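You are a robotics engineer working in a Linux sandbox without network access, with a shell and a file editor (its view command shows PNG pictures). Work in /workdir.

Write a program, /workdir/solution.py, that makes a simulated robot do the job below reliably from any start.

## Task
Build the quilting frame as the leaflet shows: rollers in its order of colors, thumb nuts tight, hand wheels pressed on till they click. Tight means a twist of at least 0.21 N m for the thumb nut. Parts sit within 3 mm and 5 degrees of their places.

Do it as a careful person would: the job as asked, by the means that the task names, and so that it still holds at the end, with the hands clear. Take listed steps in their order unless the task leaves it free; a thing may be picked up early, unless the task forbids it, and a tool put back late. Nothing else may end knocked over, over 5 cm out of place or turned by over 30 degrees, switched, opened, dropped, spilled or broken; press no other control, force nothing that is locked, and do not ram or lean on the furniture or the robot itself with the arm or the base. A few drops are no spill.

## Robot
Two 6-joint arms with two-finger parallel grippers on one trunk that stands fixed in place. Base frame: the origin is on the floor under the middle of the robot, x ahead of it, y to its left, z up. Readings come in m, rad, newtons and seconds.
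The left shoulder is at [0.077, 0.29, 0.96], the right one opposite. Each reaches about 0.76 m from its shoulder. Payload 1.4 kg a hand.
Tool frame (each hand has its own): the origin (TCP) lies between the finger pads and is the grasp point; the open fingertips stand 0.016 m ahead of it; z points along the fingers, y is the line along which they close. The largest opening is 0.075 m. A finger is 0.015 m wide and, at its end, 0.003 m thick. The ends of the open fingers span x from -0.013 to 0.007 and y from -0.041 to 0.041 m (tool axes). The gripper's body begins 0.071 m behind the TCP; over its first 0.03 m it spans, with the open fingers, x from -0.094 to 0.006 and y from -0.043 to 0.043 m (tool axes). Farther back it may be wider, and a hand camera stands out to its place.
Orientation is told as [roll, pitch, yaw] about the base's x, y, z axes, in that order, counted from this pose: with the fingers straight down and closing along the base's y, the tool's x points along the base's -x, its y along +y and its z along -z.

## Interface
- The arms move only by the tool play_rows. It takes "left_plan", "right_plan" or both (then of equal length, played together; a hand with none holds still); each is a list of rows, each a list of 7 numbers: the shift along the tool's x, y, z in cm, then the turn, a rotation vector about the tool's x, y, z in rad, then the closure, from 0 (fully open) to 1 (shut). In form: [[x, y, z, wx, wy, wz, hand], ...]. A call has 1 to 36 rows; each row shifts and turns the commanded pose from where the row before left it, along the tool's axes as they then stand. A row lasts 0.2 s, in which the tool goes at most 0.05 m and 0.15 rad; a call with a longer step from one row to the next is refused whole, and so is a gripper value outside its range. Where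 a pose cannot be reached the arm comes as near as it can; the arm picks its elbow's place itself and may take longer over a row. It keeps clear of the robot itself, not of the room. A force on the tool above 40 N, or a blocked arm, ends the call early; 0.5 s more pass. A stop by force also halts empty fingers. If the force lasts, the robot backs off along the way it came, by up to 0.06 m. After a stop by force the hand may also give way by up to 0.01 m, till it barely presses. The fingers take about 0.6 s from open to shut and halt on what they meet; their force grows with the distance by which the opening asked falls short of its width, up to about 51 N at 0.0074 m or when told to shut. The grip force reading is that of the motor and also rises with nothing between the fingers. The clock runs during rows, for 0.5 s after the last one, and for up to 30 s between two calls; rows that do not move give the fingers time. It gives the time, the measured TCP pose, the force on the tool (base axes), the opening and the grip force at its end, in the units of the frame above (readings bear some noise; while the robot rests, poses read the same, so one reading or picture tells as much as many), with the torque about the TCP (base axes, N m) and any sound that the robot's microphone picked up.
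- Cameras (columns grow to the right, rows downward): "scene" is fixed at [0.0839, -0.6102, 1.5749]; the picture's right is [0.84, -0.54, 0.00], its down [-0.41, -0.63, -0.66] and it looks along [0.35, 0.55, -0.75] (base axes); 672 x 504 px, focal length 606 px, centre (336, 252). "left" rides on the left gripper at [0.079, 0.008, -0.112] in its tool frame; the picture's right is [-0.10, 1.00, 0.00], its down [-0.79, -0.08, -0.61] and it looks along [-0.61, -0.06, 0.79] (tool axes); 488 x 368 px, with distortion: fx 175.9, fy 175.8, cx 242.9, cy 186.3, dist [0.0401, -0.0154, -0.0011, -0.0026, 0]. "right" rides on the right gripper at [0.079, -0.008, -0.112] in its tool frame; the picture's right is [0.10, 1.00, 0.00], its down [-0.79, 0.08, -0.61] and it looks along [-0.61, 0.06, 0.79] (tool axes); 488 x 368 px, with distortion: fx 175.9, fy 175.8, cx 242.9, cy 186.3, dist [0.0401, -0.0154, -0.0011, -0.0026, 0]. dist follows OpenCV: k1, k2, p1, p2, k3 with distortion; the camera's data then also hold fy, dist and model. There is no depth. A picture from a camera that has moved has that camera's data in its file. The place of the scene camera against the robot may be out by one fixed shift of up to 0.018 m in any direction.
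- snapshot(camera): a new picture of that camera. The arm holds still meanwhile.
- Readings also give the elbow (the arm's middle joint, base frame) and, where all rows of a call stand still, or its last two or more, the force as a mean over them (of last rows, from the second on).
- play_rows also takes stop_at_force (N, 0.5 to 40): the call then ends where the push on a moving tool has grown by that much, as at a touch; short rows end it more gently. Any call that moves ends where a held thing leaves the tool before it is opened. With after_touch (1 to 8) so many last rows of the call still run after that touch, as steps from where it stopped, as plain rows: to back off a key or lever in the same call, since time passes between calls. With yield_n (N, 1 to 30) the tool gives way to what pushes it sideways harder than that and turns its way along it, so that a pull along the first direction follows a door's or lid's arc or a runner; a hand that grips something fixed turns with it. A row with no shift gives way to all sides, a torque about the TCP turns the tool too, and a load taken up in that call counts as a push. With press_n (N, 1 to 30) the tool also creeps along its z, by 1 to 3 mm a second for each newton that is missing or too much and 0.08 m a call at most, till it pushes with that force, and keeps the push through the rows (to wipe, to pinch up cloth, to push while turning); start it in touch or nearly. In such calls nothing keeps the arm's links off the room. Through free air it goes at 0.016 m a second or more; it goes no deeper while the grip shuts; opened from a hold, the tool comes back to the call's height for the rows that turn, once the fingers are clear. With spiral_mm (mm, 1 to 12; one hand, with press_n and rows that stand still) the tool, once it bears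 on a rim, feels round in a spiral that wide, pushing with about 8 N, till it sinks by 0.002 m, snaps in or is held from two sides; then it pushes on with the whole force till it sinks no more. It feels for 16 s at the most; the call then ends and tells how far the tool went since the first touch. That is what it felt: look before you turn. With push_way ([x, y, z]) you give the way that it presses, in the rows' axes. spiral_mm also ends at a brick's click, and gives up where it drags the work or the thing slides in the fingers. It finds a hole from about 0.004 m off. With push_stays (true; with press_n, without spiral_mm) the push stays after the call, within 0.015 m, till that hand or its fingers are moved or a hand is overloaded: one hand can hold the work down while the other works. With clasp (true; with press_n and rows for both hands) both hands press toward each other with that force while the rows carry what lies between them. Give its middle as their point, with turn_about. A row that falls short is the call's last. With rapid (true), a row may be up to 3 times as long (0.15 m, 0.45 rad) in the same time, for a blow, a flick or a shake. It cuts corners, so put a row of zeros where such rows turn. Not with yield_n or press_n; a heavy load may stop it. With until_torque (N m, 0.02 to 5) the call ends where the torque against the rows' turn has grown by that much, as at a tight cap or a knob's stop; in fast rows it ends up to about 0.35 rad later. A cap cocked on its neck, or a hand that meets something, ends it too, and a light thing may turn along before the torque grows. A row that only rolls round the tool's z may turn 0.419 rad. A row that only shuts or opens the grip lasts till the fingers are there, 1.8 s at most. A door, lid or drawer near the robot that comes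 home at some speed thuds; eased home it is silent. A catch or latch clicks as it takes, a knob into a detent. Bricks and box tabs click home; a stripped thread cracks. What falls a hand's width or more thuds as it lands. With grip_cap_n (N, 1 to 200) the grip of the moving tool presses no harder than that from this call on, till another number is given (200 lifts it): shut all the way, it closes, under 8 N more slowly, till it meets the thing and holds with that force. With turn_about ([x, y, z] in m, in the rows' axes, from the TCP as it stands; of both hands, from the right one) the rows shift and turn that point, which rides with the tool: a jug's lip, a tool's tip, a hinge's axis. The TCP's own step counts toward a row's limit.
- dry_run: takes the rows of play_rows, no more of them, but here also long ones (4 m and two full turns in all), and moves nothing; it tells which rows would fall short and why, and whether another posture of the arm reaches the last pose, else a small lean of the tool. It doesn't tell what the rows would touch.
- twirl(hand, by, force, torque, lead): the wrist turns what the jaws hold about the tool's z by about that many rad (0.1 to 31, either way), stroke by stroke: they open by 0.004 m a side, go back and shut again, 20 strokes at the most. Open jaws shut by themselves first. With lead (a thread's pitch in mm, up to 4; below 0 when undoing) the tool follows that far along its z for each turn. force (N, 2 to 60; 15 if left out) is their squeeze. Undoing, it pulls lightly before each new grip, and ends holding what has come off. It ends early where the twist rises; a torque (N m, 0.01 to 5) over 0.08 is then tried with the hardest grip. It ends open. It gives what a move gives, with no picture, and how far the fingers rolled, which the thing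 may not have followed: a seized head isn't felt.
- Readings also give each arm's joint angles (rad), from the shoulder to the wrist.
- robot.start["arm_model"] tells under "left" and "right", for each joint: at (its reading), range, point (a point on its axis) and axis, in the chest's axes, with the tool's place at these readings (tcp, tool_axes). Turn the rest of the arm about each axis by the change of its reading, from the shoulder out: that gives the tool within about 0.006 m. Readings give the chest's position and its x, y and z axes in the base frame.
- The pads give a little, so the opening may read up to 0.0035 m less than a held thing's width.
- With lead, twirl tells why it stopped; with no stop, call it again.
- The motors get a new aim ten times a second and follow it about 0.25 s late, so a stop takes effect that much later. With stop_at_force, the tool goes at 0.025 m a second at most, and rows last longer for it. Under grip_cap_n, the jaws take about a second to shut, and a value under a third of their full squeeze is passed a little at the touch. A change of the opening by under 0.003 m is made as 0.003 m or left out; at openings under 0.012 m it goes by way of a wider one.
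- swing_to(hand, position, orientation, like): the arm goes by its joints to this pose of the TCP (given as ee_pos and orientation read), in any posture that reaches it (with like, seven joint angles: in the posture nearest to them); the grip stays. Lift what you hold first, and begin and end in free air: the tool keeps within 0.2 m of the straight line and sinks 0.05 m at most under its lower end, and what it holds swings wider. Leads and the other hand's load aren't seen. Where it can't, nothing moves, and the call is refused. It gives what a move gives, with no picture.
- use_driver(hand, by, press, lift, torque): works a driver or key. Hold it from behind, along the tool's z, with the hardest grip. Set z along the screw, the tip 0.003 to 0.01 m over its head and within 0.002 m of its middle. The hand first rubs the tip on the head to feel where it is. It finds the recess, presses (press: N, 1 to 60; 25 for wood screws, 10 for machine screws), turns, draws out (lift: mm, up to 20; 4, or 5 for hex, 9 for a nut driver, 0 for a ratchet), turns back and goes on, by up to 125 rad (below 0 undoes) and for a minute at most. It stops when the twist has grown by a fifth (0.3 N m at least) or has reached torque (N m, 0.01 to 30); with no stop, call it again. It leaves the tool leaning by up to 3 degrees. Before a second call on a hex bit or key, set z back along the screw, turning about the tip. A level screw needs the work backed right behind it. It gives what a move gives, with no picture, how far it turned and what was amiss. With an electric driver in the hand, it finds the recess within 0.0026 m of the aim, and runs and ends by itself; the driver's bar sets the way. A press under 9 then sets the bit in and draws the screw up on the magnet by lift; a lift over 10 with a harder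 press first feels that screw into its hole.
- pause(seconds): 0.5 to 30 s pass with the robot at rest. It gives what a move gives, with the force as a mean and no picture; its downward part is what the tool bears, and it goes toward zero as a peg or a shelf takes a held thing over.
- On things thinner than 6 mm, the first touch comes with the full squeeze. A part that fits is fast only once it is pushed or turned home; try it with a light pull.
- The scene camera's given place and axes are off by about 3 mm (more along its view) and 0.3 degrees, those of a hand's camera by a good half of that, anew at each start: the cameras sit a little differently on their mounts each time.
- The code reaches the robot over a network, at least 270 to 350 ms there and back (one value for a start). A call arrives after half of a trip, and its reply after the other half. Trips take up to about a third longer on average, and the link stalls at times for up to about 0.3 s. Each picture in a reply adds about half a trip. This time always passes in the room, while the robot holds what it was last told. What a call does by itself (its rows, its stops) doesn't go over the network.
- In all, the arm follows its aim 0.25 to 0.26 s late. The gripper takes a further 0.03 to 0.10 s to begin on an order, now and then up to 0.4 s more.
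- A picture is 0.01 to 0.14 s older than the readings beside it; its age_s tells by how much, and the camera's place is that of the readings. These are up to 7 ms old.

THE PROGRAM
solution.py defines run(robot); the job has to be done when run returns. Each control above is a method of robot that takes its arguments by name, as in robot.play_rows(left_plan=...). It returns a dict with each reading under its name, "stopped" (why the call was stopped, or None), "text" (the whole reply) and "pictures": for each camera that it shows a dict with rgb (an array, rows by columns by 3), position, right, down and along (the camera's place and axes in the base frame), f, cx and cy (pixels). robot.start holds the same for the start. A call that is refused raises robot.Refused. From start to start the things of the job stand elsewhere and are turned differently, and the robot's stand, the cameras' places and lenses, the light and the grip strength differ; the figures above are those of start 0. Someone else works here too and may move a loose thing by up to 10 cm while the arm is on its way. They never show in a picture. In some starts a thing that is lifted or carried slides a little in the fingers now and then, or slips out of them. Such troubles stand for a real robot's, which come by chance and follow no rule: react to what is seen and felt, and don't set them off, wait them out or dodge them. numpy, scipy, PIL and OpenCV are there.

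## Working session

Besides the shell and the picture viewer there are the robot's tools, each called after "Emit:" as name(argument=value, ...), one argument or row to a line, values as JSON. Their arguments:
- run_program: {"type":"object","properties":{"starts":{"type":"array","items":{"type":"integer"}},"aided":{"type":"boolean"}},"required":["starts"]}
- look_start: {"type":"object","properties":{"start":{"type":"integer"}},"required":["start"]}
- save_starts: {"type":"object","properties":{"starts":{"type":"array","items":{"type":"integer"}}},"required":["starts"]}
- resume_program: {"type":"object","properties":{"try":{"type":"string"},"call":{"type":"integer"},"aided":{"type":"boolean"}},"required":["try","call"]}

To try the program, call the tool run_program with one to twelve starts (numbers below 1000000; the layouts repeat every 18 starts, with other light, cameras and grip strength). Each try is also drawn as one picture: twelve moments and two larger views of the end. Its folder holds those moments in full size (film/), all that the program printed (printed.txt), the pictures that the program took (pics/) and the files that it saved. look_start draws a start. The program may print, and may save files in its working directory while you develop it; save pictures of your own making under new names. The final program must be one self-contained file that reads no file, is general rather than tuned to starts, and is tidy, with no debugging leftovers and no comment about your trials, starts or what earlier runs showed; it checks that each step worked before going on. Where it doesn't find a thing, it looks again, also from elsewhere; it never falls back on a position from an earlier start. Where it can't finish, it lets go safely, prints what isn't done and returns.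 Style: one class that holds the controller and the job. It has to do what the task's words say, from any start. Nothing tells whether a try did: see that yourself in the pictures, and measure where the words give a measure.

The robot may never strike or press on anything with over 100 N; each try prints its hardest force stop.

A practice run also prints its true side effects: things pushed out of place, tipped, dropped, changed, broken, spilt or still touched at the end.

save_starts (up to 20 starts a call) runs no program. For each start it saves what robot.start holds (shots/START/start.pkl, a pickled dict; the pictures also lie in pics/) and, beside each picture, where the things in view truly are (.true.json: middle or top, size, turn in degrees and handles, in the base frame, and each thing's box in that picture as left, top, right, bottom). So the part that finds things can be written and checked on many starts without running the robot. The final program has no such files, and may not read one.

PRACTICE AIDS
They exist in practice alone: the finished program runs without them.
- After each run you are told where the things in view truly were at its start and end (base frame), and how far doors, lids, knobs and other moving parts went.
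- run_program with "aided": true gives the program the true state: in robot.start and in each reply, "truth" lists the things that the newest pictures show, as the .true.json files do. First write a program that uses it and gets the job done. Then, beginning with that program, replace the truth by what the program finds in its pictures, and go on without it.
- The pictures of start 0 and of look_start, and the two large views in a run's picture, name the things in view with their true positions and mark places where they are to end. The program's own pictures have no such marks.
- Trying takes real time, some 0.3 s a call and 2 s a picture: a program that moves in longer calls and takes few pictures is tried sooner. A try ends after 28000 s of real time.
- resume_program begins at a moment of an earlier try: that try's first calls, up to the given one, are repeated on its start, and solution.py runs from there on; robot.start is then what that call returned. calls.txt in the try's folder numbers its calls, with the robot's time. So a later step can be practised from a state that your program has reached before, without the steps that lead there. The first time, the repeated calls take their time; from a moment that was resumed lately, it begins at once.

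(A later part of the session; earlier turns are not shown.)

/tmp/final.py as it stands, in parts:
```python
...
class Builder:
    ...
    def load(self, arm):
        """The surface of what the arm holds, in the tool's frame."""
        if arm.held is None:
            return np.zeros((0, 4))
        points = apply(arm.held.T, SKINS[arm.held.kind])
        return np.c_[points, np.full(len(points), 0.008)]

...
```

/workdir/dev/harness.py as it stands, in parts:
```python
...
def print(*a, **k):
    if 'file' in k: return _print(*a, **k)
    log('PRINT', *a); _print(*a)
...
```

```bash
cd /workdir; sed -n 533,640p runs/037_start146/log.txt | cut -c1-230
```

```text
[456 t=976 w=1550] CHECKPOINT k11
[456 t=976 w=1555] SLIDE (array([ 0.515, -0.032]), 26) [1.16]
[458 t=986 w=1563] look 458 left jump [ 0.769  0.969 -0.325  0.1    0.035  0.252] ba7/157 or8/173 bl9/96 ch3/67 ra3/87 ra8/85 cr7/182 wh6/126 st8/43 wh7/23 wh6/41 nu7/16 nu7/5 nu6/21 wa5/12 wa4/9 wa8/47
[460 t=991 w=1566]   steer l err [ 0.3  0.5  0.3  0.2 -0.1 -0. ] F [4.5, -2.3, 0.5] z 108.6
[461 t=991 w=1568] look 461 left jump [ 0.91   0.419 -0.009  0.041  0.061  0.076] ba8/231 or7/182 bl8/92 ch5/9 ch3/57 ra3/91 ra8/73 cr7/180 wh6/141 wh6/27 wh5/4 nu6/16 nu5/22 wa5/11 wa6/11 wa7/37
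[462 t=994 w=1570]   steer l err [-0.1  0.4 -1.6  0.  -0.2 -0.2] F [1.9, -1.6, 1.7] z 99.2
[463 t=996 w=1571]   steer l err [ 2.2 -0.8  0.1 -0.1 -0.4 -0.2] F [-6.8, 3.2, 0.3] z 93.3
[465 t=1001 w=1575] look 465 right jump [-0.232  0.552  0.508 -0.006  0.03   0.07 ] ba8/139 or8/176 bl9/97 ch5/95 ra4/82 ra5/80 cr3/8 wh8/124 nu9/14 nu9/26 nu7/41 nu9/21 wa9/35 wa7/9 wa5/9
[467 t=1006 w=1578]   steer r err [ 0.1  0.5 -0.   0.2  0.2  0. ] F [-0.8, 0.0, 1.7] z 108.4
[468 t=1006 w=1579] look 468 right jump [ 0.124  0.08   0.709  0.032  0.018 -0.012] ba9/215 or8/200 bl8/101 ch4/64 ch2/6 ra4/61 ra5/93 wh6/139 nu9/17 nu9/30 nu9/22 wa7/37 wa7/10 wa7/8
[469 t=1009 w=1581]   steer r err [ 0.9  0.2  0.4  0.3  0.2 -0.1] F [0.2, 0.7, 2.7] z 101.3
[470 t=1011 w=1582]   steer r err [-0.3 -0.5 -1.   0.2  0.2 -0.1] F [-1.6, -0.2, 1.5] z 92.4
[471 t=1013 w=1589]   jaws [('l', 0, 0.0192, 58.6), ('r', 0, 0.019, 59.2)]
[475 t=1021 w=1647]   jaws [('l', 0.034, 0.034, 0.1), ('r', 0.034, 0.034, 0.1)]
[477 t=1024 w=1649] look 477 left jump [-0.077  0.418 -1.347  0.209  0.033 -0.006] ba8/151 or8/168 bl8/94 ch6/70 ra2/86 ra6/85 cr6/104 wh5/124 st7/81 wh6/16 wh7/31 wa2/10 wa4/10 wa7/41
[478 t=1024 w=1651] look 478 right jump [ 0.116 -1.033  0.119 -0.049 -0.023  0.04 ] ba9/155 or8/178 bl9/96 ch5/96 ra5/102 ra4/84 cr8/100 wh6/130 st7/33 wh9/14 wh9/19 wh9/5 nu5/13 wa8/40 wa7/9 wa4/10
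[478 t=1024 w=1651]   truth base belief-true [ 0.7 -3.4 -0. ] yaw 24.3 [0.517, -0.032, 0.792] -65.0 0 [0.74, 0.845]
[478 t=1024 w=1651] PUT nut [0.093 0.1   0.089]
[478 t=1024 w=1651] TAKE nut [ 0.695 -0.401  0.74 ] right merit 1.00 [-7.071  0.    19.763] w 27 tilt 45
[481 t=1036 w=1658] look 481 right jump [-0.317 -0.163 -0.453 -0.008  0.059 -0.011] nu7/40
[483 t=1041 w=1661]   steer r err [-0.1 -2.4  1.  -0.3 -0.2 -0.3] F [-0.8, -0.7, 2.2] z 38.4
[484 t=1041 w=1662] look 484 right jump [ 0.183  0.809 -0.076  0.025  0.004 -0.007] nu0/40 nu4/48
PRINT Mishap: the nut is no longer in its place.
[485 t=1044 w=1664] CHECKPOINT lost485
[491 t=1057 w=1674] look 487 right jump [-0.24   0.602 -0.645  0.084  0.106  0.022] nu9/9 nu8/44
[491 t=1057 w=1674] look 489 right jump [-0.196 -0.336 -0.506 -0.063  0.07  -0.105] ba4/55 bl6/16 ch7/46 ra3/23 nu7/45 wa8/12
[491 t=1057 w=1674] look 491 scene jump [-0.011 -0.123  0.082  0.004  0.001  0.002] ba9/129 or9/81 bl9/112 ch7/52 ch7/49 ra7/48 ra7/69 cr9/175 wh9/118 st9/97 wh9/16 wh9/13 nu8/17 nu7/8 nu8/17 wa9/17 wa8/16 wa8/15 wa10/17
[496 t=1073 w=1692] look 493 right jump [ 0.197  0.69   0.035  0.047 -0.018  0.027] nu7/42 nu7/10 nu7/32
[496 t=1073 w=1693] look 495 right jump [ 0.716 -0.36  -0.61   0.045  0.065 -0.003] ba4/96 or7/19 bl9/68 ch4/9 ch7/109 ra4/11 ra6/93 cr7/29 wh8/36 wh8/12 nu7/21 nu7/46 wa7/4 wa6/7
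[496 t=1073 w=1693] look 496 scene jump [ 0.015 -0.039  0.047  0.001  0.001 -0.   ] ba9/129 or9/81 bl9/113 ch7/52 ch7/49 ra7/47 ra7/71 cr9/175 wh9/118 st9/103 wh9/16 wh9/13 nu8/17 nu8/11 nu8/17 wa9/17 wa8/15 wa8/16 wa10/17
[496 t=1073 w=1695] CLOSELY nut [ 0.607 -0.357  0.74 ] [-0.  0.  1.] 0.67 first 0.56 shown 77
[496 t=1073 w=1695] FIND nut (array([ 0.607, -0.357,  0.74 ]), array([-0.,  0.,  1.])) ['0.68/0.97', '0.61/0.89', '0.56/0.81', '0.55/0.79']
[496 t=1073 w=1695]   truth nut belief-true [159.5  62.9   0.1] yaw -0.0 [0.448, -0.42, 0.748] 3.0 0 [0.74, 0.757]
[496 t=1073 w=1695] PUT nut [0.093 0.1   0.089]
[496 t=1073 w=1695] TAKE nut [ 0.607 -0.357  0.74 ] right merit 1.00 [-7.071  0.    19.763] w 27 tilt 45
[498 t=1080 w=1700] look 498 right jump [-0.333  0.062 -0.675  0.002  0.052 -0.101] ba4/45 bl6/15 ch7/38 ra3/18 nu7/42 nu8/15 nu6/54
[500 t=1085 w=1704]   steer r err [ 0.8  0.   0.8 -0.1 -0.2  0.3] F [1.0, -0.9, 1.7] z 38.2
[501 t=1085 w=1705] look 501 right jump [ 0.018  0.177  0.218  0.075 -0.029 -0.024] ba4/34 bl5/11 ch8/32 ra4/16 nu8/43 nu5/70 nu7/52 wa6/3
[502 t=1088 w=1707]   steer r err [-0.4  0.5 -0.4  0.1 -0.1  0.3] F [-4.6, 0.2, 2.0] z 28.2
[503 t=1090 w=1708]   steer r err [-0.2  0.4 -0.4  0.1  0.2  0.3] F [-5.3, 0.0, 2.1] z 19.4
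[504 t=1091 w=1710]   jaws [('r', 0, 0.027, 59.0)]
[506 t=1094 w=1714] look 506 right jump [-0.481  0.352 -0.927  0.023  0.131 -0.038] ba4/44 bl6/14 ch8/37 ra4/18 nu9/25 nu9/9 nu6/53 wa5/3 held moved [-0.363 -0.011 -0.039  0.015 -0.125 -0.015]
[506 t=1094 w=1714]   truth nut belief-true [159.8  64.2  67.5] yaw 0.2 [0.448, -0.42, 0.748] 3.0 0 [0.74, 0.757]
[508 t=1101 w=1723] look 508 right jump [-0.352  1.096  0.285 -0.124  0.018  0.159] ba5/11 bl9/83 ch4/15 ra4/61 cr8/158 st9/109 wh9/16 wh8/23 wh9/15 nu9/26 wa5/19 held moved [-0.073 -0.019  0.103  0.031 -0.007 -0.031]
[508 t=1101 w=1723] look 508 right jump [-0.571  0.881  0.829 -0.024 -0.124  0.069] ba5/12 bl3/86 ch4/15 ra4/60 cr9/162 st8/109 wh8/15 wh7/23 wh9/15 nu9/25 wa5/18 held moved [-0.22  -0.044  0.215  0.035  0.023 -0.036]
[508 t=1101 w=1723] look 508 right jump [-0.571  0.881  0.829 -0.024 -0.124  0.069] ba5/12 bl3/86 ch4/15 ra4/60 cr9/162 st8/109 wh8/15 wh7/23 wh9/15 nu9/25 wa5/18 held moved [-0.225 -0.045  0.22   0.032  0.015 -0.032]
[508 t=1101 w=1723] HELD nut [(14.8, array([-0.1, -0. ,  0.1,  0. , -0. , -0. ])), (11.1, array([-0.2, -0. ,  0.2,  0. ,  0. , -0. ])), (11.1, array([-0.2, -0. ,  0.2,  0. ,  0. , -0. ]))]
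[508 t=1101 w=1723] look 508 right jump [ 0.012  0.055 -0.043 -0.001 -0.     0.007] ba4/11 bl9/80 ch4/15 ra4/59 cr8/161 st9/109 wh8/16 wh8/24 wh9/16 nu9/26 wa5/19 held moved [-0.038 -0.012  0.052  0.017 -0.017 -0.017]
[509 t=1105 w=1726]   steer r err [-1.9 -0.3 -3.2 -0.3  0.2  0.3] F [-0.3, 0.4, 1.1] z 133.1
[510 t=1106 w=1728]   steer r err [-0.8  0.6  2.5 -0.2  0.   0.3] F [-8.6, -5.7, -0.4] z 134.8
[511 t=1106 w=1729] look 511 right jump [ 0.293 -0.679  0.177 -0.041  0.018 -0.078] ba5/11 bl9/127 ch1/21 ra5/66 cr8/158 st9/106 wh8/14 wh8/23 wh9/14 nu9/27 wa5/17 held moved [-0.026  0.003  0.043 -0.04  -0.034  0.04 ]
[512 t=1109 w=1731]   steer r err [ 0.2  0.   0.8  0.  -0.1  0.2] F [0.4, 0.0, 1.3] z 130.1
[513 t=1111 w=1733]   steer r err [ 0.3 -0.1  1.   0.  -0.1  0.2] F [-2.7, -0.6, 1.5] z 127.3
[514 t=1112 w=1736]   steer r err [ 0.6  0.2  1.1  0.1 -0.2  0.1] F [-0.2, 0.8, 1.9] z 124.5
[515 t=1114 w=1742]   steer r err [ 0.8  0.3  1.3  0.3 -0.3  0.1] F [-3.8, -2.7, -0.4] z 121.6
[516 t=1116 w=1748]   steer r err [ 1.   0.5  1.7  0.2 -0.1  0. ] F [-4.0, -3.9, -0.1] z 118.0
[517 t=1116 w=1750] look 517 right jump [ 0.144 -0.24  -0.009 -0.057 -0.013 -0.093] ba5/5 bl8/165 ch0/22 ra5/67 cr8/133 wh4/21 st9/107 wh9/14 wh9/25 wh8/13 nu9/26 wa4/21 held moved [-0.027 -0.     0.048 -0.026  0.099  0.026]
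[518 t=1118 w=1760]   steer r err [ 1.8  0.1  2.1  0.  -0.1  0. ] F [-5.0, -4.4, 3.7] z 114.5
[519 t=1118 w=1762] look 519 right jump [-0.438  0.409  0.453 -0.054 -0.039  0.095] bl8/162 ch0/23 ra5/68 cr8/126 wh5/24 st8/104 wh8/14 wh9/23 wh9/14 nu9/24 wa5/20 held moved [-0.065  0.003  0.077 -0.014  0.031  0.014]
[519 t=1118 w=1762]   truth nut belief-true [115.  515.2  95.3] yaw 34.5 [0.448, -0.42, 0.748] 3.0 0 [0.74, 0.757]
[520 t=1121 w=1768]   jaws [('r', 0.0366, 0.037, 0.0)]
[522 t=1124 w=1770] look 522 right jump [ 0.448 -0.532 -0.832 -0.102  0.067  0.005] bl9/51 ch5/12 ra5/49 cr9/160 st9/109 wh9/14 wh8/22 wh9/18 nu7/38 wa7/17
[522 t=1124 w=1770] SEATED nut out 0.4 match 0.66 shown 38 paint 0.88
[522 t=1124 w=1770]   truth nut belief-true [113.3 514.5  94.9] yaw 34.4 [0.448, -0.42, 0.748] 3.0 0 [0.74, 0.757]
[522 t=1124 w=1771] STROKES left span 130 tilt 40
[525 t=1138 w=1780] look 525 left jump [-0.22   0.487  0.464 -0.009 -0.032 -0.205] bl9/101 ch4/23 ra5/57 cr8/152 st6/103 wh7/11 wh7/20 wh6/39 nu5/36 wa5/10
[527 t=1143 w=1782]   steer l err [-1.  -0.3 -3.1  0.1  0.4  0. ] F [6.3, -5.4, 1.3] z 129.6
[528 t=1143 w=1784] look 528 left jump [ 0.13   0.836 -0.828  0.067  0.073  0.027] bl9/153 ch4/34 ra5/69 cr7/157 st6/96 wh7/4 wh7/21 wh6/36 nu6/41 wa3/15
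[529 t=1145 w=1785]   steer l err [0.2 0.2 0.9 0.2 0.1 0.1] F [4.9, -3.3, 1.3] z 124.9
[530 t=1148 w=1787]   steer l err [-0.4  0.5 -0.2  0.2  0.1  0.1] F [-2.0, 1.0, -1.4] z 114.9
[530 t=1148 w=1787]   truth base belief-true [ 0.9 -3.  -0. ] yaw 24.4 [0.517, -0.032, 0.792] -65.0 0 [0.74, 0.845]
[531 t=1149 w=1793]   jaws [('l', 0, 0.0262, 59.2)]
[532 t=1154 w=1816]   stroke turned 2.24 left 5.64 False [-0.05, 0.25, 0.06] drag [0. 0. 0.] moved [ 1.054  1.646 -1.283]
[533 t=1156 w=1819]   jaws [('l', 0.0586, 0.0581, 0.1)]
[535 t=1160 w=1824] look 535 left jump [ 0.217  0.246  1.073 -0.1   -0.056  0.018] bl9/154 ch4/36 ra5/68 cr8/135 wh3/14 st6/104 wh7/10 wh7/24 wh7/35 nu5/40 wa3/18
[536 t=1163 w=1825]   steer l err [-1.2  1.3 -0.3  0.1  0.4 -0.2] F [-6.3, 4.8, 0.3] z 114.5
[536 t=1163 w=1825]   truth base belief-true [ 0.  -3.9 -0. ] yaw 24.7 [0.518, -0.029, 0.792] -65.0 0 [0.74, 0.845]
[537 t=1165 w=1830]   jaws [('l', 0, 0.0268, 59.5)]
[538 t=1169 w=1858]   stroke turned 2.25 left 5.29 False [-0.15, 0.29, 0.1] drag [ 0.376 -1.825  0.   ] moved [ 3.634 -0.773 -0.611]
[539 t=1171 w=1862]   jaws [('l', 0.0586, 0.0587, 0.0)]
[541 t=1176 w=1866] look 541 left jump [ 0.517  0.24   0.104 -0.042 -0.063  0.006] bl9/154 ch3/36 ra5/70 cr7/134 wh6/24 st6/102 wh6/13 wh7/22 wh6/38 nu6/40 wa2/15
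[542 t=1178 w=1868]   steer l err [-1.9 -0.3  0.1 -0.1 -0.   0.2] F [-6.9, 4.4, -0.2] z 114.5
[542 t=1178 w=1868]   truth base belief-true [ 0.6 -4.  -0. ] yaw 24.0 [0.52, -0.026, 0.792] -66.0 0 [0.74, 0.845]
[543 t=1180 w=1872]   jaws [('l', 0, 0.027, 59.3)]
[544 t=1184 w=1898]   stroke turned 2.24 left 4.93 False [0.15, 0.62, 0.12] drag [-2.561 -4.246  0.   ] moved [ 2.647 -1.354 -1.252]
[545 t=1186 w=1901]   jaws [('l', 0.0586, 0.0591, 0.0)]
[547 t=1191 w=1905] look 547 left jump [ 0.059  0.18   0.159 -0.023 -0.015  0.029] bl9/152 ch3/34 ra5/70 cr7/140 wh7/24 st7/109 wh8/11 wh7/23 wh8/28 nu7/39 wa3/15
[548 t=1194 w=1907]   steer l err [-0.6 -2.1  1.  -0.4 -0.   0. ] F [-3.9, 2.8, 1.1] z 115.1
[548 t=1194 w=1907]   truth base belief-true [ 1.  -3.8 -0. ] yaw 23.5 [0.522, -0.023, 0.792] -66.0 0 [0.74, 0.845]
[549 t=1195 w=1912]   jaws [('l', 0, 0.027, 58.9)]
[550 t=1200 w=1937]   stroke turned 2.23 left 4.57 False [0.2, 0.72, 0.11] drag [-5. -5.  0.] moved [ 0.849 -1.426 -0.328]
[551 t=1202 w=1941]   jaws [('l', 0.0586, 0.0587, 0.0)]
[553 t=1206 w=1945] look 553 left jump [ 0.13   0.125  0.317 -0.008 -0.034  0.041] bl9/154 ch4/35 ra5/70 cr7/144 wh6/22 st7/115 wh8/8 wh7/25 wh8/23 nu6/40 wa3/16
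[554 t=1209 w=1947]   steer l err [-0.8 -0.3  0.9  0.1  0.3 -0.5] F [-7.0, 5.9, -0.5] z 114.7
[554 t=1209 w=1947]   truth base belief-true [ 0.9 -3.2 -0. ] yaw 23.7 [0.524, -0.021, 0.792] -66.0 0 [0.74, 0.845]
[555 t=1211 w=1953]   jaws [('l', 0, 0.026, 59.1)]
[556 t=1215 w=1975]   stroke turned 2.23 left 4.22 False [0.14, 0.29, 0.12] drag [-5. -5.  0.] moved [-2.049 -1.188 -1.647]
[557 t=1217 w=1979]   jaws [('l', 0.0586, 0.0585, 0.0)]
[559 t=1222 w=1984] look 559 left jump [-0.078  0.156 -0.157 -0.021  0.052  0.   ] bl9/155 ch3/38 ra6/70 cr7/151 wh6/18 st7/116 wh8/11 wh7/24 wh8/21 nu6/38 wa2/15
[560 t=1224 w=1986]   steer l err [-1.2  1.7 -0.3  0.3  0.5  0. ] F [-5.5, 4.2, -1.1] z 113.2
[560 t=1224 w=1986]   truth base belief-true [ 0.4 -3.9 -0. ] yaw 24.5 [0.525, -0.018, 0.792] -65.0 0 [0.74, 0.845]
[561 t=1226 w=1991]   jaws [('l', 0, 0.0253, 59.0)]
[562 t=1231 w=2020]   stroke turned 2.24 left 3.86 False [-0.16, 0.25, 0.09] drag [-5. -5.  0.] moved [-1.387 -2.957 -0.452]
[563 t=1232 w=2024]   jaws [('l', 0.0586, 0.0581, 0.1)]
[565 t=1237 w=2029] look 565 left jump [-0.066  0.055 -0.01   0.015 -0.021 -0.034] bl9/152 ch3/37 ra5/68 cr7/151 wh6/16 st7/115 wh7/13 wh7/25 wh8/24 nu6/39 wa2/13
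[566 t=1240 w=2030]   steer l err [ 0.2  1.8  0.7  0.2  0.1 -0.1] F [-7.6, 4.9, 0.3] z 113.9
[566 t=1240 w=2030]   truth base belief-true [ 0.7 -3.8 -0. ] yaw 24.7 [0.525, -0.017, 0.792] -65.0 0 [0.74, 0.845]
[567 t=1242 w=2035]   jaws [('l', 0, 0.026, 58.9)]
```

```bash
cd /workdir && cat dev/tr.py; ls runs/037_start146/film | head -20
```

```text
import sys,pickle
# tr.py RUN name n...
rec=pickle.load(open(f'/workdir/runs/{sys.argv[1]}/rec.pkl','rb'))
for n,name,kw,r in rec:
    if str(n) in sys.argv[3:]:
        for t in r.get('truth') or []:
            if any(s in t['name'] for s in sys.argv[2].split(',')): print(n,{k:v for k,v in t.items() if k not in('box',)})
00_0s.png
01_97s.png
02_246s.png
03_446s.png
04_708s.png
05_941s.png
06_1322s.png
07_1819s.png
08_2244s.png
09_2626s.png
10_3131s.png
11_3532s.png
```

```bash
cd /workdir && grep -n "SLIDE\|TAKE\|PRINT\|SEATED\|PUT\|CHECKPOINT\|DRAG\|!!\|STROKES\|FIND\|CLOSELY" runs/037_start146/log.txt | awk -F: '$1>640' | grep -v "torque" | cut -c1-220 | head -60; python3 - <<'E'
import pickle
rec=pickle.load(open('/workdir/runs/037_start146/rec.pkl','rb'))
seen=set()
for n,name,kw,r in rec:
    if n<456: continue
    for t in r.get('truth') or []:
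        if t['name']=='washer':
            z=t['centre'][2]
            if abs(z-.828)>.0015:
                k=(round(t['centre'][0],2),round(t['centre'][1],2),round(z,3))
                if k not in seen and len(seen)<14: seen.add(k); print(n,t['centre'],t.get('foot_top_z'))
E
```

```text
662:[589 t=1297 w=2178] SLIDE (array([ 0.518, -0.035]), 24) [1.16]
678:[611 t=1340 w=2250] STROKES left span 130 tilt 40
720:[656 t=1456 w=2568] SLIDE (array([ 0.518, -0.035]), 24) [1.16]
732:   !! 672 play_rows None {'heard': 'thud'}
737:[678 t=1500 w=2654] STROKES left span 130 tilt 40
762:[704 t=1562 w=2788] CHECKPOINT k12
763:[704 t=1562 w=2788] PUT nut [-0.093  0.1    0.089]
764:[704 t=1562 w=2788] TAKE nut [ 0.591 -0.417  0.74 ] right merit 1.00 [-3.42   0.    20.929] w 27 tilt 20
792:[731 t=1619 w=2861] SEATED nut out 0.3 match 0.45 shown 37 paint 0.82
794:[731 t=1619 w=2861] STROKES left span 230 tilt 0
867:[805 t=1865 w=3395] CHECKPOINT k13
868:[805 t=1865 w=3402] SLIDE (array([ 0.515, -0.112]), -24) [1.44]
884:[827 t=1917 w=3509] PUT nut [ 0.093 -0.1    0.089]
885:[827 t=1917 w=3509] TAKE nut [ 0.537 -0.427  0.74 ] right merit 1.00 [-2.588  0.    20.767] w 27 tilt 15
915:[856 t=1974 w=3572] SEATED nut out 0.0 match 0.51 shown 36 paint 0.92
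917:[856 t=1974 w=3572] STROKES right span 150 tilt 30
1050:[994 t=2354 w=4345] CHECKPOINT k14
1051:[994 t=2354 w=4345] PUT nut [-0.093 -0.1    0.089]
1052:[994 t=2354 w=4346] TAKE nut [ 0.447 -0.425  0.74 ] right merit 1.00 [-0.   0.  19.5] w 27 tilt 0
1076:PRINT The nut catches on its way in.
1077:   !! 1017 play_rows stopped in row 3 (right hand): it sank and bears again, or is held from two sides; the commanded pose is now the measured one {}
1083:[1021 t=2416 w=4452] SEATED nut out 0.1 match 0.38 shown 33 paint 0.84
1085:[1021 t=2416 w=4452] STROKES right span 230 tilt 0
1176:[1115 t=2738 w=5190] CHECKPOINT k15
1177:[1115 t=2738 w=5196] SLIDE (array([ 0.56 , -0.012]), -2) [0.39]
1193:[1137 t=2791 w=5301] PUT wheel [ 0.058 -0.111  0.067]
1194:[1137 t=2791 w=5309] TAKE wheel [0.549 0.336 0.74 ] left merit 0.96 [ 4.649  0.    20.459] w 31 tilt 25
1215:[1156 t=2846 w=5356] TAKE wheel [0.405 0.119 0.74 ] right merit 0.87 [-3.762  0.    20.429] w 31 tilt 20
1247:PRINT The wheel catches on its way in.
1269:PRINT The wheel catches on its way in.
1270:   !! 1209 play_rows stopped in row 3 (right hand): it sank and bears again, or is held from two sides; the commanded pose is now the measured one {}
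1292:PRINT The wheel catches on its way in.
1314:PRINT The wheel catches on its way in.
1315:   !! 1245 play_rows stopped in row 3 (right hand): it sank and bears again, or is held from two sides; the commanded pose is now the measured one {}
1337:PRINT The wheel catches on its way in.
1338:   !! 1263 play_rows stopped in row 3 (right hand): it sank and bears again, or is held from two sides; the commanded pose is now the measured one {}
1341:PRINT Mishap: the wheel does not go in.
1358:[1283 t=3130 w=6203] CLOSELY wheel [ 0.559 -0.238  0.74 ] [-0. -0.  1.] 0.63 first 0.56 shown 64
1359:[1283 t=3130 w=6203] PUT wheel [ 0.058 -0.111  0.067]
1360:[1283 t=3130 w=6204] TAKE wheel [ 0.559 -0.238  0.74 ] right merit 0.71 [-5.5    0.    20.356] w 31 tilt 30
1395:   !! 1318 play_rows None {'heard': 'snap'}
1401:[1324 t=3209 w=6363] SEATED wheel out -0.2 match 0.43 shown 29 paint 0.89
1403:[1324 t=3209 w=6363] CHECKPOINT k16
1404:[1324 t=3209 w=6363] PUT wheel [ 0.    -0.111  0.067]
1405:[1324 t=3209 w=6368] TAKE wheel [0.425 0.339 0.74 ] left merit 0.98 [ 4.649  0.    20.459] w 31 tilt 25
1426:[1344 t=3264 w=6417] TAKE wheel [0.403 0.119 0.74 ] right merit 0.89 [-3.762  0.    20.429] w 31 tilt 20
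1465:   !! 1384 play_rows None {'heard': 'snap'}
1471:[1390 t=3360 w=6584] SEATED wheel out -0.8 match 0.50 shown 33 paint 0.92
1473:[1390 t=3360 w=6584] CHECKPOINT k17
1474:[1390 t=3360 w=6584] PUT wheel [-0.058 -0.111  0.067]
1475:[1390 t=3360 w=6586] TAKE wheel [0.741 0.351 0.74 ] left merit 0.88 [-8.426  0.    18.647] w 31 tilt 50
1496:[1410 t=3415 w=6637] TAKE wheel [0.403 0.121 0.74 ] right merit 0.88 [-3.762  0.    20.429] w 31 tilt 20
1533:   !! 1450 play_rows None {'heard': 'snap'}
1539:[1456 t=3513 w=6820] SEATED wheel out -0.9 match 0.53 shown 34 paint 0.91
1541:[1456 t=3513 w=6820] CHECKPOINT k18
1543:PRINT The quilting frame is built.
671 [0.482, -0.151, 0.901] [0.886, 0.917]
671 [0.654, -0.075, 0.846] [0.832, 0.86]
672 [0.435, -0.164, 0.741] [0.74, 0.742]
672 [0.607, -0.072, 0.759] [0.758, 0.76]
673 [0.602, -0.074, 0.759] [0.758, 0.76]
821 [0.409, -0.151, 0.741] [0.74, 0.742]
821 [0.556, -0.196, 0.759] [0.758, 0.76]
822 [0.544, -0.2, 0.759] [0.758, 0.76]
865 [0.545, -0.2, 0.759] [0.758, 0.76]
907 [0.546, -0.206, 0.759] [0.758, 0.76]
918 [0.543, -0.207, 0.759] [0.758, 0.76]
919 [0.544, -0.206, 0.76] [0.759, 0.761]
925 [0.546, -0.206, 0.76] [0.759, 0.761]
1131 [0.428, -0.118, 0.741] [0.74, 0.742]
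```

```bash
cd /workdir && sed -n '655,678p;708,740p' runs/037_start146/log.txt | cut -c1-250; python3 - <<'E'
import pickle,numpy as np
np.set_printoptions(precision=3,suppress=True,linewidth=200)
rec=pickle.load(open('/workdir/runs/037_start146/rec.pkl','rb'))
for n,name,kw,r in rec:
    if 666<=n<=676 and name=='play_rows':
        print(n,len(kw.get('left_plan',[])),len(kw.get('right_plan',[])),'L',np.array(r['left_ee_pos']),r['left_ft_force'],r['left_opening'],'R',np.array(r['right_ee_pos']),r['right_ft_force'],r['right_opening'],r['stopped'])
        for t in r.get('truth') or []:
            if t['name'] in('cap rail','frame base','washer','side cheek'): print('     ',t['name'],t['centre'],t['yaw'],t.get('tilt',''),t['foot_top_z'], [v for k,v in t.items() if k not in('name','centre','yaw','foot_top_z','box','size')])
E
```

```text
[583 t=1284 w=2142] look 583 left jump [ 0.092 -0.196  0.403  0.017 -0.042 -0.005] bl9/154 ch4/38 ra6/68 cr2/149 wh6/14 st7/110 wh5/10 wh7/24 wh7/33 nu6/39 wa1/13
[584 t=1286 w=2144]   steer l err [-0.5  2.2 -1.2  0.1  0.2  0.1] F [8.3, -4.2, 0.1] z 110.9
[584 t=1286 w=2144]   truth base belief-true [ 1.4 -4.8  0. ] yaw 26.4 [0.523, -0.013, 0.792] -63.0 0 [0.74, 0.845]
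[585 t=1288 w=2149]   jaws [('l', 0, 0.027, 58.8)]
[586 t=1293 w=2172]   stroke turned 2.25 left 2.43 False [-0.22, 0.34, 0.12] drag [-4.055 -5.     0.   ] moved [-2.922 -1.064 -0.894]
[587 t=1295 w=2175]   jaws [('l', 0.0586, 0.0591, 0.0)]
[589 t=1297 w=2178] look 589 left jump [-0.06  -0.628  0.129  0.082 -0.039 -0.043] ba3/142 or9/42 bl6/13 ch6/150 ch4/31 ra5/116 ra5/41 cr0/59 wh6/16 nu3/42 wa2/12 wa6/12
[589 t=1297 w=2178] SLIDE (array([ 0.518, -0.035]), 24) [1.16]
[591 t=1303 w=2183] look 591 left jump [-0.563 -0.085 -0.981  0.063 -0.028  0.052] ba9/230 or8/161 bl9/89 ch2/13 ch6/74 ra3/69 ra7/100 cr1/81 wh6/120 st8/104 wh7/18 wh5/28 nu5/25 wa1/5 wa7/11 wa7/52
[593 t=1308 w=2186]   steer l err [ 1.1  0.   0.1 -0.3 -0.2 -0.2] F [0.8, 0.3, 1.7] z 108.3
[594 t=1308 w=2187] look 594 left jump [ 0.343 -0.089  0.079 -0.029 -0.158  0.096] ba9/208 or7/188 bl9/92 ch6/19 ch6/81 ra2/86 ra6/85 cr1/103 wh6/141 st7/101 wh6/19 wh6/34 nu6/13 wa2/7 wa6/11 wa8/43
[595 t=1312 w=2189]   steer l err [ 0.8  0.7  0.2 -0.1 -0.2  0. ] F [-0.7, -1.4, 1.3] z 100.9
[596 t=1314 w=2190]   steer l err [ 0.9  0.6  0.8 -0.2 -0.3  0. ] F [0.5, 0.1, 1.9] z 94.0
[598 t=1319 w=2195] look 598 right jump [ 0.219 -1.588  1.658  0.007 -0.2   -0.033] ba9/77 or8/189 bl9/105 ch7/58 ra5/68 ra4/76 cr4/42 wh7/131 st6/4 wh9/13 nu8/23 wa8/36 wa6/6 wa7/11
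[600 t=1324 w=2200]   steer r err [ 0.   0.6  0.5 -0.2 -0.1  0.1] F [0.5, 0.0, 2.3] z 109.0
[601 t=1324 w=2201] look 601 right jump [ 0.243 -0.493 -0.271 -0.053 -0.03  -0.142] ba9/168 or7/177 bl9/98 ch6/44 ch0/8 ra5/51 ra6/93 cr3/26 wh6/142 st4/11 wh9/12 wh4/5 nu9/24 wa6/38 wa6/6 wa5/9
[602 t=1327 w=2203]   steer r err [-0.2 -0.1  0.7 -0.3 -0.   0.1] F [-0.1, -0.5, 2.2] z 101.6
[603 t=1329 w=2204]   steer r err [ 0.4  0.4  0.7 -0.3 -0.   0.1] F [-0.3, 0.4, 1.6] z 94.1
[604 t=1331 w=2209]   jaws [('l', 0, 0.019, 59.1), ('r', 0, 0.0192, 59.3)]
[608 t=1337 w=2245]   jaws [('l', 0.034, 0.034, 0.0), ('r', 0.034, 0.034, 0.0)]
[610 t=1340 w=2248] look 610 left jump [ 0.226  0.136 -0.768  0.197  0.174 -0.001] ba9/226 or8/158 bl8/91 ch2/12 ch6/89 ra2/71 ra5/112 cr1/87 wh6/122 st7/91 wh7/18 wh6/30 nu5/25 wa1/5 wa5/13 wa6/52
[611 t=1340 w=2250] look 611 right jump [-0.732  0.047 -0.358  0.083 -0.032  0.108] ba8/68 or8/193 bl9/105 ch7/60 ra6/92 ra4/73 cr3/87 wh7/137 st7/41 wh9/13 wh9/19 nu7/19 wa6/36 wa5/5 wa6/11
[611 t=1340 w=2250]   truth base belief-true [ 1.  -5.1  0. ] yaw 25.1 [0.519, -0.026, 0.792] -65.0 0 [0.74, 0.845]
[611 t=1340 w=2250] STROKES left span 130 tilt 40
[643 t=1422 w=2428]   truth base belief-true [ 0.7 -5.2  0. ] yaw 22.1 [0.529, -0.018, 0.792] -68.0 0 [0.74, 0.845]
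[644 t=1424 w=2434]   jaws [('l', 0, 0.027, 59.2)]
[645 t=1428 w=2459]   stroke turned 2.22 left 0.66 False [0.23, 1.04, 0.14] drag [-5. -5.  0.] moved [ 1.225 -3.25   0.162]
[646 t=1430 w=2464]   jaws [('l', 0.0586, 0.0591, 0.0)]
[648 t=1435 w=2486] look 648 left jump [0. 0. 0. 0. 0. 0.] bl1/165 ch3/20 ra0/70 cr2/136 wh0/39 st7/108 wh7/27 nu1/30 wa1/11
[648 t=1435 w=2486] look 648 left jump [ 0.003  0.075  0.091 -0.072 -0.035  0.05 ] bl9/135 ch3/19 ra5/71 cr2/146 wh8/37 st7/108 wh7/26 wh10/4 nu4/28 wa3/10
[649 t=1439 w=2496]   steer l err [-2.4 -0.  -2.8  0.4  0.8  0.1] F [6.0, -3.8, -0.4] z 107.2
[649 t=1439 w=2496]   truth base belief-true [ 1.1 -5.8  0. ] yaw 17.5 [0.539, -0.024, 0.792] -72.0 0 [0.74, 0.845]
[650 t=1441 w=2503]   jaws [('l', 0, 0.0251, 59.0)]
[652 t=1451 w=2556]   stroke turned 2.24 left 0.31 False [-0.02, 0.47, 0.09] drag [-5.     0.791  0.   ] moved [-15.961   4.131  -0.271]
[653 t=1452 w=2561]   jaws [('l', 0.0586, 0.0591, 0.1)]
[656 t=1456 w=2568] look 656 left jump [0. 0. 0. 0. 0. 0.] ba4/124 or3/19 bl0/9 ch2/99 ch4/31 ra4/89 ra3/47 cr0/43 wh2/14 nu1/36 wa3/3 wa1/8 wa2/11
[656 t=1456 w=2568] SLIDE (array([ 0.518, -0.035]), 24) [1.16]
[658 t=1462 w=2573] look 658 left jump [ 0.32  -0.489 -0.199 -0.004  0.053 -0.005] ba8/169 or8/163 bl9/93 ch0/16 ch5/100 ra3/63 ra6/109 cr2/150 wh6/122 st8/130 wh6/15 wh7/23 wh5/37 nu3/23 wa2/4 wa4/11 wa4/40
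[660 t=1467 w=2577]   steer l err [ 0.4 -0.6 -0.8 -0.2 -0.2 -0.1] F [6.6, -3.8, -0.3] z 107.7
[661 t=1467 w=2579] look 661 left jump [ 0.707 -0.431 -0.638  0.052  0.024 -0.021] ba8/209 or7/183 bl8/97 ch3/31 ch6/72 ra3/77 ra6/83 cr2/126 wh6/144 st7/97 wh6/22 wh7/28 nu6/18 wa2/5 wa6/12 wa7/36
[662 t=1471 w=2583]   steer l err [ 1.1 -0.   0.2  0.  -0.4 -0.1] F [2.3, -0.9, 0.7] z 101.1
[663 t=1473 w=2585]   steer l err [ 1.3 -0.2  0.2  0.  -0.3 -0.1] F [-0.2, 0.4, 3.5] z 93.6
[665 t=1478 w=2591] look 665 right jump [ 0.418 -0.974  1.264 -0.043 -0.226 -0.104] ba9/110 or8/180 bl9/102 ch9/52 ra4/75 ra5/78 cr4/42 wh7/129 wh7/14 nu7/23 wa8/39 wa5/4 wa4/11
[667 t=1484 w=2595]   steer r err [ 0.1  0.3 -0.2  0.1 -0.  -0.1] F [-1.0, 0.4, 2.2] z 108.2
[668 t=1484 w=2596] look 668 right jump [ 0.414 -0.426 -0.115 -0.057 -0.021 -0.085] ba9/222 or7/198 bl8/97 ch7/40 ch0/10 ra5/58 ra6/99 cr4/12 wh7/140 st2/10 wh9/4 nu8/19 wa8/35 wa5/4 wa6/11
[669 t=1487 w=2598]   steer r err [ 0.3  0.4 -0.3  0.1  0.1 -0.1] F [0.0, -1.1, 2.5] z 100.6
[670 t=1489 w=2600]   steer r err [-0.3 -0.  -1.   0.1  0.2 -0.1] F [-5.4, -1.7, 0.7] z 92.3
[671 t=1490 w=2611]   jaws [('l', 0, 0.0192, 59.0), ('r', 0, 0.0192, 59.1)]
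   !! 672 play_rows None {'heard': 'thud'}
[675 t=1497 w=2649]   jaws [('l', 0.034, 0.034, 0.2), ('r', 0.034, 0.034, 0.1)]
[677 t=1500 w=2652] look 677 left jump [ 0.072 -0.189 -0.579  0.159  0.164  0.051] ba8/149 or7/175 bl8/95 ch3/18 ch5/84 ra3/65 ra5/95 cr2/102 wh6/127 st7/80 wh6/17 wh6/30 nu7/18 wa1/3 wa3/12 wa7/40
[678 t=1500 w=2654] look 678 right jump [-0.217 -0.411 -1.12   0.011  0.219  0.117] ba9/107 or7/186 bl9/101 ch9/51 ra6/96 ra6/83 cr4/95 wh6/133 st7/34 wh8/13 wh9/19 nu7/19 wa1/38 wa6/4 wa5/11
[678 t=1500 w=2654]   truth base belief-true [ 0.3 -4.7  0. ] yaw 24.8 [0.519, -0.028, 0.792] -65.0 0 [0.74, 0.845]
[678 t=1500 w=2654] STROKES left span 130 tilt 40
[681 t=1510 w=2661] look 681 left jump [ 0.362 -0.353  1.173  0.006 -0.027 -0.021] bl9/127 ch1/18 ra5/56 cr2/150 st7/102 wh6/11 wh7/19 wh7/38 nu3/36 wa2/8
[683 t=1515 w=2664]   steer l err [-0.1 -0.5 -0.8 -0.2  0.2 -0.1] F [-1.3, -0.5, 0.0] z 126.4
[684 t=1515 w=2665] look 684 left jump [-0.356 -0.449 -0.273  0.035  0.034 -0.006] bl9/157 ch1/25 ra5/64 cr1/149 st7/98 wh7/5 wh7/23 wh6/37 nu5/38 wa3/10
666 0 6 L [0.478 0.064 0.834] [-0.4, 0.7, 1.6] 0.034 R [ 0.548 -0.117  0.86 ] [0.2, -0.6, 2.1] 0.034 None
      frame base [0.533, -0.02, 0.792] -69.0 0 [0.74, 0.845] [0]
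      side cheek [0.497, 0.075, 0.785] -69.0 0 [0.758, 0.813] [0]
      cap rail [0.568, -0.114, 0.82] -69.0 0 [0.813, 0.827] [0]
      side cheek [0.569, -0.113, 0.785] -70.0 0 [0.758, 0.813] [0]
      cap rail [0.497, 0.072, 0.82] -69.0 0 [0.813, 0.827] [0]
      washer [0.482, -0.147, 0.828] -13.0 0 [0.827, 0.829] [0]
      washer [0.584, 0.106, 0.828] -10.0 0 [0.827, 0.829] [0]
      washer [0.655, -0.08, 0.828] -21.0 0 [0.827, 0.829] [0]
      washer [0.411, 0.04, 0.828] -17.0 0 [0.827, 0.829] [0]
667 0 8 L [0.478 0.064 0.833] [-0.8, 0.3, 1.4] 0.034 R [ 0.548 -0.117  0.848] [-1.0, 0.4, 2.2] 0.034 None
      frame base [0.533, -0.02, 0.792] -69.0 0 [0.74, 0.845] [0]
      side cheek [0.497, 0.075, 0.785] -69.0 0 [0.758, 0.813] [0]
      cap rail [0.568, -0.114, 0.82] -69.0 0 [0.813, 0.827] [0]
      side cheek [0.569, -0.113, 0.785] -70.0 0 [0.758, 0.813] [0]
      cap rail [0.497, 0.072, 0.82] -69.0 0 [0.813, 0.827] [0]
      washer [0.482, -0.147, 0.828] -13.0 0 [0.827, 0.829] [0]
      washer [0.584, 0.106, 0.828] -10.0 0 [0.827, 0.829] [0]
      washer [0.655, -0.08, 0.828] -21.0 0 [0.827, 0.829] [0]
      washer [0.411, 0.04, 0.828] -17.0 0 [0.827, 0.829] [0]
669 0 6 L [0.477 0.064 0.833] [-1.2, 0.6, 0.5] 0.034 R [ 0.548 -0.116  0.841] [0.0, -1.1, 2.5] 0.034 None
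      frame base [0.533, -0.02, 0.792] -69.0 0 [0.74, 0.845] [0]
      side cheek [0.497, 0.075, 0.785] -69.0 0 [0.758, 0.813] [0]
      cap rail [0.568, -0.114, 0.82] -69.0 0 [0.813, 0.827] [0]
      side cheek [0.569, -0.113, 0.785] -70.0 0 [0.758, 0.813] [0]
      cap rail [0.497, 0.072, 0.82] -69.0 0 [0.813, 0.827] [0]
      washer [0.482, -0.147, 0.828] -13.0 0 [0.827, 0.829] [0]
      washer [0.584, 0.106, 0.828] -10.0 0 [0.827, 0.829] [0]
      washer [0.655, -0.08, 0.828] -21.0 0 [0.827, 0.829] [0]
      washer [0.411, 0.04, 0.828] -17.0 0 [0.827, 0.829] [0]
670 0 6 L [0.477 0.064 0.833] [-1.2, 1.4, 0.8] 0.034 R [ 0.547 -0.116  0.833] [-5.4, -1.7, 0.7] 0.034 None
      frame base [0.533, -0.02, 0.792] -69.0 0 [0.74, 0.845] [0]
      side cheek [0.497, 0.075, 0.785] -69.0 0 [0.758, 0.813] [0]
      cap rail [0.568, -0.114, 0.82] -69.0 0 [0.813, 0.827] [0]
      side cheek [0.569, -0.113, 0.785] -70.0 0 [0.758, 0.813] [0]
      cap rail [0.497, 0.072, 0.82] -69.0 0 [0.813, 0.827] [0]
      washer [0.482, -0.147, 0.828] -13.0 0 [0.827, 0.829] [0]
      washer [0.584, 0.106, 0.828] -10.0 0 [0.827, 0.829] [0]
      washer [0.655, -0.08, 0.828] -21.0 0 [0.827, 0.829] [0]
      washer [0.411, 0.04, 0.828] -17.0 0 [0.827, 0.829] [0]
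671 3 3 L [0.477 0.065 0.833] [-6.9, 3.6, 0.1] 0.0192 R [ 0.549 -0.116  0.836] [1.7, 0.8, 1.8] 0.0192 None
      frame base [0.533, -0.02, 0.792] -69.0 0 [0.74, 0.845] [0]
      side cheek [0.498, 0.074, 0.785] -69.0 0 [0.758, 0.813] [0]
      cap rail [0.57, -0.113, 0.826] -69.0 1 [0.817, 0.835] [1]
      side cheek [0.568, -0.113, 0.785] -69.0 0 [0.758, 0.813] [0]
      cap rail [0.497, 0.073, 0.82] -69.0 0 [0.813, 0.827] [0]
      washer [0.482, -0.151, 0.901] 35.0 100 [0.886, 0.917] [100]
      washer [0.584, 0.107, 0.828] -11.0 0 [0.827, 0.829] [0]
      washer [0.654, -0.075, 0.846] 30.0 61 [0.832, 0.86] [61]
      washer [0.411, 0.041, 0.828] -17.0 0 [0.827, 0.829] [0]
672 6 6 L [0.461 0.057 0.833] [8.9, 2.1, 6.9] 0.019 R [ 0.544 -0.123  0.832] [8.2, 6.7, 2.5] 0.0192 None
      frame base [0.525, -0.023, 0.793] -67.0 0 [0.74, 0.845] [0]
      side cheek [0.485, 0.069, 0.786] -67.0 0 [0.758, 0.813] [0]
      cap rail [0.563, -0.116, 0.822] -67.0 1 [0.813, 0.831] [1]
      side cheek [0.564, -0.115, 0.786] -67.0 0 [0.758, 0.813] [0]
      cap rail [0.484, 0.068, 0.82] -67.0 1 [0.813, 0.827] [1]
      washer [0.435, -0.164, 0.741] -115.0 0 [0.74, 0.742] [0]
      washer [0.57, 0.105, 0.828] -8.0 1 [0.827, 0.829] [1]
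      washer [0.607, -0.072, 0.759] 13.0 0 [0.758, 0.76] [0]
      washer [0.4, 0.031, 0.828] -15.0 1 [0.827, 0.829] [1]
673 3 3 L [0.453 0.05  0.833] [8.5, 0.8, 6.2] 0.019 R [ 0.541 -0.128  0.832] [8.3, 7.2, 2.8] 0.0192 None
      frame base [0.519, -0.028, 0.792] -65.0 0 [0.74, 0.845] [0]
      side cheek [0.476, 0.063, 0.786] -65.0 0 [0.758, 0.813] [0]
      cap rail [0.56, -0.12, 0.822] -65.0 1 [0.813, 0.831] [1]
      side cheek [0.561, -0.118, 0.785] -65.0 0 [0.758, 0.813] [0]
      cap rail [0.475, 0.062, 0.82] -65.0 1 [0.813, 0.827] [1]
      washer [0.435, -0.164, 0.741] -115.0 0 [0.74, 0.742] [0]
      washer [0.56, 0.102, 0.828] -6.0 1 [0.827, 0.829] [1]
      washer [0.602, -0.074, 0.759] 15.0 0 [0.758, 0.76] [0]
      washer [0.392, 0.022, 0.828] -13.0 1 [0.827, 0.829] [1]
674 3 3 L [0.455 0.051 0.833] [0.6, 1.8, -0.7] 0.019 R [ 0.542 -0.127  0.832] [1.1, 0.3, -0.6] 0.0192 None
      frame base [0.519, -0.028, 0.792] -65.0 0 [0.74, 0.845] [0]
      side cheek [0.476, 0.063, 0.786] -65.0 0 [0.758, 0.813] [0]
      cap rail [0.56, -0.12, 0.822] -65.0 1 [0.813, 0.831] [1]
      side cheek [0.561, -0.118, 0.785] -65.0 0 [0.758, 0.813] [0]
      cap rail [0.475, 0.062, 0.82] -65.0 1 [0.813, 0.827] [1]
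      washer [0.435, -0.164, 0.741] -115.0 0 [0.74, 0.742] [0]
      washer [0.56, 0.102, 0.828] -6.0 1 [0.827, 0.829] [1]
      washer [0.602, -0.074, 0.759] 15.0 0 [0.758, 0.76] [0]
      washer [0.392, 0.022, 0.828] -13.0 1 [0.827, 0.829] [1]
675 3 3 L [0.455 0.05  0.834] [-0.6, 0.3, 0.2] 0.034 R [ 0.543 -0.127  0.833] [-6.2, -2.6, -0.9] 0.034 None
      frame base [0.519, -0.028, 0.792] -65.0 0 [0.74, 0.845] [0]
      side cheek [0.476, 0.063, 0.785] -65.0 0 [0.758, 0.813] [0]
      cap rail [0.56, -0.12, 0.82] -65.0 0 [0.813, 0.827] [0]
      side cheek [0.561, -0.118, 0.785] -65.0 0 [0.758, 0.813] [0]
      cap rail [0.475, 0.062, 0.82] -65.0 0 [0.813, 0.827] [0]
      washer [0.435, -0.164, 0.741] -115.0 0 [0.74, 0.742] [0]
      washer [0.56, 0.102, 0.828] -6.0 0 [0.827, 0.829] [0]
      washer [0.602, -0.074, 0.759] 15.0 0 [0.758, 0.76] [0]
      washer [0.392, 0.022, 0.828] -13.0 0 [0.827, 0.829] [0]
676 8 8 L [0.456 0.049 0.9  ] [0.0, -0.3, -2.8] 0.034 R [ 0.542 -0.127  0.9  ] [3.3, 1.7, -1.6] 0.034 None
      frame base [0.519, -0.028, 0.792] -65.0 0 [0.74, 0.845] [0]
      side cheek [0.476, 0.063, 0.785] -65.0 0 [0.758, 0.813] [0]
      cap rail [0.56, -0.12, 0.82] -65.0 0 [0.813, 0.827] [0]
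      side cheek [0.561, -0.118, 0.785] -65.0 0 [0.758, 0.813] [0]
      cap rail [0.475, 0.062, 0.82] -65.0 0 [0.813, 0.827] [0]
      washer [0.435, -0.164, 0.741] -115.0 0 [0.74, 0.742] [0]
      washer [0.56, 0.102, 0.828] -6.0 0 [0.827, 0.829] [0]
      washer [0.602, -0.074, 0.759] 15.0 0 [0.758, 0.76] [0]
      washer [0.392, 0.022, 0.828] -13.0 0 [0.827, 0.829] [0]
```

```bash
cd /workdir && cat > dev/q70.py <<'E'
import pickle,numpy as np,glob,sys
np.set_printoptions(precision=1,suppress=True,linewidth=200)
for f in sorted(glob.glob('/workdir/runs/03[57]_*/rec.pkl')):
    rec=[r for r in pickle.load(open(f,'rb')) if r[1]=='play_rows']
    out=[]
    for a,b in zip(rec,rec[1:]):
        kw=b[2]
        if 'left_plan' in kw and 'right_plan' in kw and kw['left_plan'][-1][6]==1 and kw['right_plan'][-1][6]==1 and a[3]['left_opening']>.03 and a[3]['right_opening']>.03 and b[3]['left_opening']<.021:
            z=lambda r:[t['centre'][2] for t in r.get('truth') or [] if t['name']=='cap rail']
            if z(b[3]) and min(z(b[3]))>.8:
                dz=[1e3*(b[3][n+'_ee_pos'][2]-a[3][n+'_ee_pos'][2]) for n in('left','right')]
                out.append('%d:r%.0f h%.1f/%.1f'%(b[0],1e3*(max(z(b[3]))-.82),*dz))
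    print(f.split('/')[-2],*out)
E
python3 dev/q70.py
```

```text
035_start126 731:r0 h0.1/0.0 990:r0 h-0.1/-0.9
035_start127 446:r0 h0.0/-0.1 729:r0 h-0.1/-0.1 998:r0 h0.0/-0.4
035_start128 565:r0 h-0.1/-0.1 855:r0 h0.8/-0.3 1125:r0 h-0.1/-0.1
035_start129 457:r0 h-0.1/-0.3 780:r0 h0.0/0.1 1042:r0 h-0.5/-1.1
035_start130 525:r3 h0.0/-0.8
035_start131 449:r0 h0.0/0.1 747:r0 h-0.1/-0.1 1003:r0 h-0.1/-0.9
035_start132
035_start133 439:r0 h-0.1/-0.5 723:r0 h-0.2/-0.5 978:r0 h0.0/-0.1
035_start134 439:r0 h0.0/-0.4 742:r0 h-0.5/-0.6 1007:r0 h-0.4/-0.2
035_start135
035_start136 502:r0 h-0.5/-0.2 799:r0 h0.0/-0.2 1077:r0 h0.2/-0.5
035_start137
037_start138 463:r0 h-0.1/-0.5 747:r0 h-0.2/0.0 1023:r0 h-0.2/-0.2
037_start139 569:r0 h-0.3/-0.3 850:r0 h-0.1/-0.8 1111:r0 h0.0/-0.6
037_start140 749:r0 h-0.2/-0.5 1046:r0 h0.0/-0.1
037_start141
037_start142 630:r0 h0.0/-0.3 741:r0 h0.2/-0.2 813:r0 h-0.6/-0.3 976:r0 h0.0/-0.5 1230:r0 h0.0/-0.3
037_start143
037_start144 473:r0 h0.1/-0.2 763:r0 h-0.1/-0.5 1021:r0 h-0.1/-0.2
037_start145 452:r0 h-0.1/-0.3 749:r0 h-0.2/-0.1 1044:r0 h0.1/-0.3
037_start146 471:r0 h0.1/0.0 604:r0 h0.3/-0.2 671:r6 h-0.1/2.5 820:r0 h-0.5/-0.4 1130:r0 h-0.2/-0.1
037_start147 443:r0 h-0.5/-0.6 724:r0 h0.2/-0.5 1013:r0 h-0.1/-0.2
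037_start148 514:r0 h0.0/-0.4 649:r0 h-1.6/-0.1 831:r0 h-0.2/0.1 1095:r0 h-0.1/-0.2
037_start149 477:r0 h-0.5/-0.8 585:r0 h-0.2/0.2 788:r0 h-0.2/-0.5 1041:r0 h-0.1/0.0
```

```bash
cd /workdir && ls runs/*/rec.pkl | wc -l; sed -i 's#03\[57\]_#0[23][0-9]_#' dev/q70.py && python3 dev/q70.py | grep -E ":r[1-9]" ; python3 dev/q70.py | grep -o ":r[-0-9]*" | sort | uniq -c; grep -l "left the tool" runs/0[23]*/printed.txt | cut -d/ -f2 | tr '\n' ' '; grep -n "^\[52[3-9]\|^\[530" runs/035_start130/log.txt | cut -c1-200
```

```text
134
022_start2 349:r2 h-0.4/-1.2
030_start84 445:r0 h0.1/-0.2 743:r1 h0.1/1.1 1003:r0 h-0.2/0.1
032_start88 517:r0 h-0.2/0.0 932:r2 h0.1/-0.2 1188:r2 h-0.1/-0.5
034_start125 453:r0 h0.1/-0.9 747:r2 h0.0/0.1 1004:r0 h0.0/-0.3
035_start130 525:r3 h0.0/-0.8
037_start146 471:r0 h0.1/0.0 604:r0 h0.3/-0.2 671:r6 h-0.1/2.5 820:r0 h-0.5/-0.4 1130:r0 h-0.2/-0.1
    164 :r0
      1 :r1
      4 :r2
      1 :r3
      1 :r6
024_start12 027_start37 027_start41 027_start45 028_start61 028_start66 029_start73 030_start88 030_start90 030_start95 032_start101 032_start88 032_start91 034_start110 035_start128 035_start135 035_start137 037_start139 037_start146 599:[523 t=1161 w=1722]   steer r err [ 0.1  0.3  0.4  0.2 -0.2 -0. ] F [-0.6, 0.0, 1.6] z 101.0
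600:[524 t=1163 w=1723]   steer r err [ 0.2  0.2  0.6  0.2 -0.2 -0. ] F [-0.1, -0.3, 2.4] z 93.6
601:[525 t=1165 w=1730]   jaws [('l', 0, 0.0191, 57.7), ('r', 0, 0.0191, 58.3)]
602:[529 t=1173 w=1788]   jaws [('l', 0.034, 0.0338, 0.0), ('r', 0.034, 0.0338, 0.1)]
```

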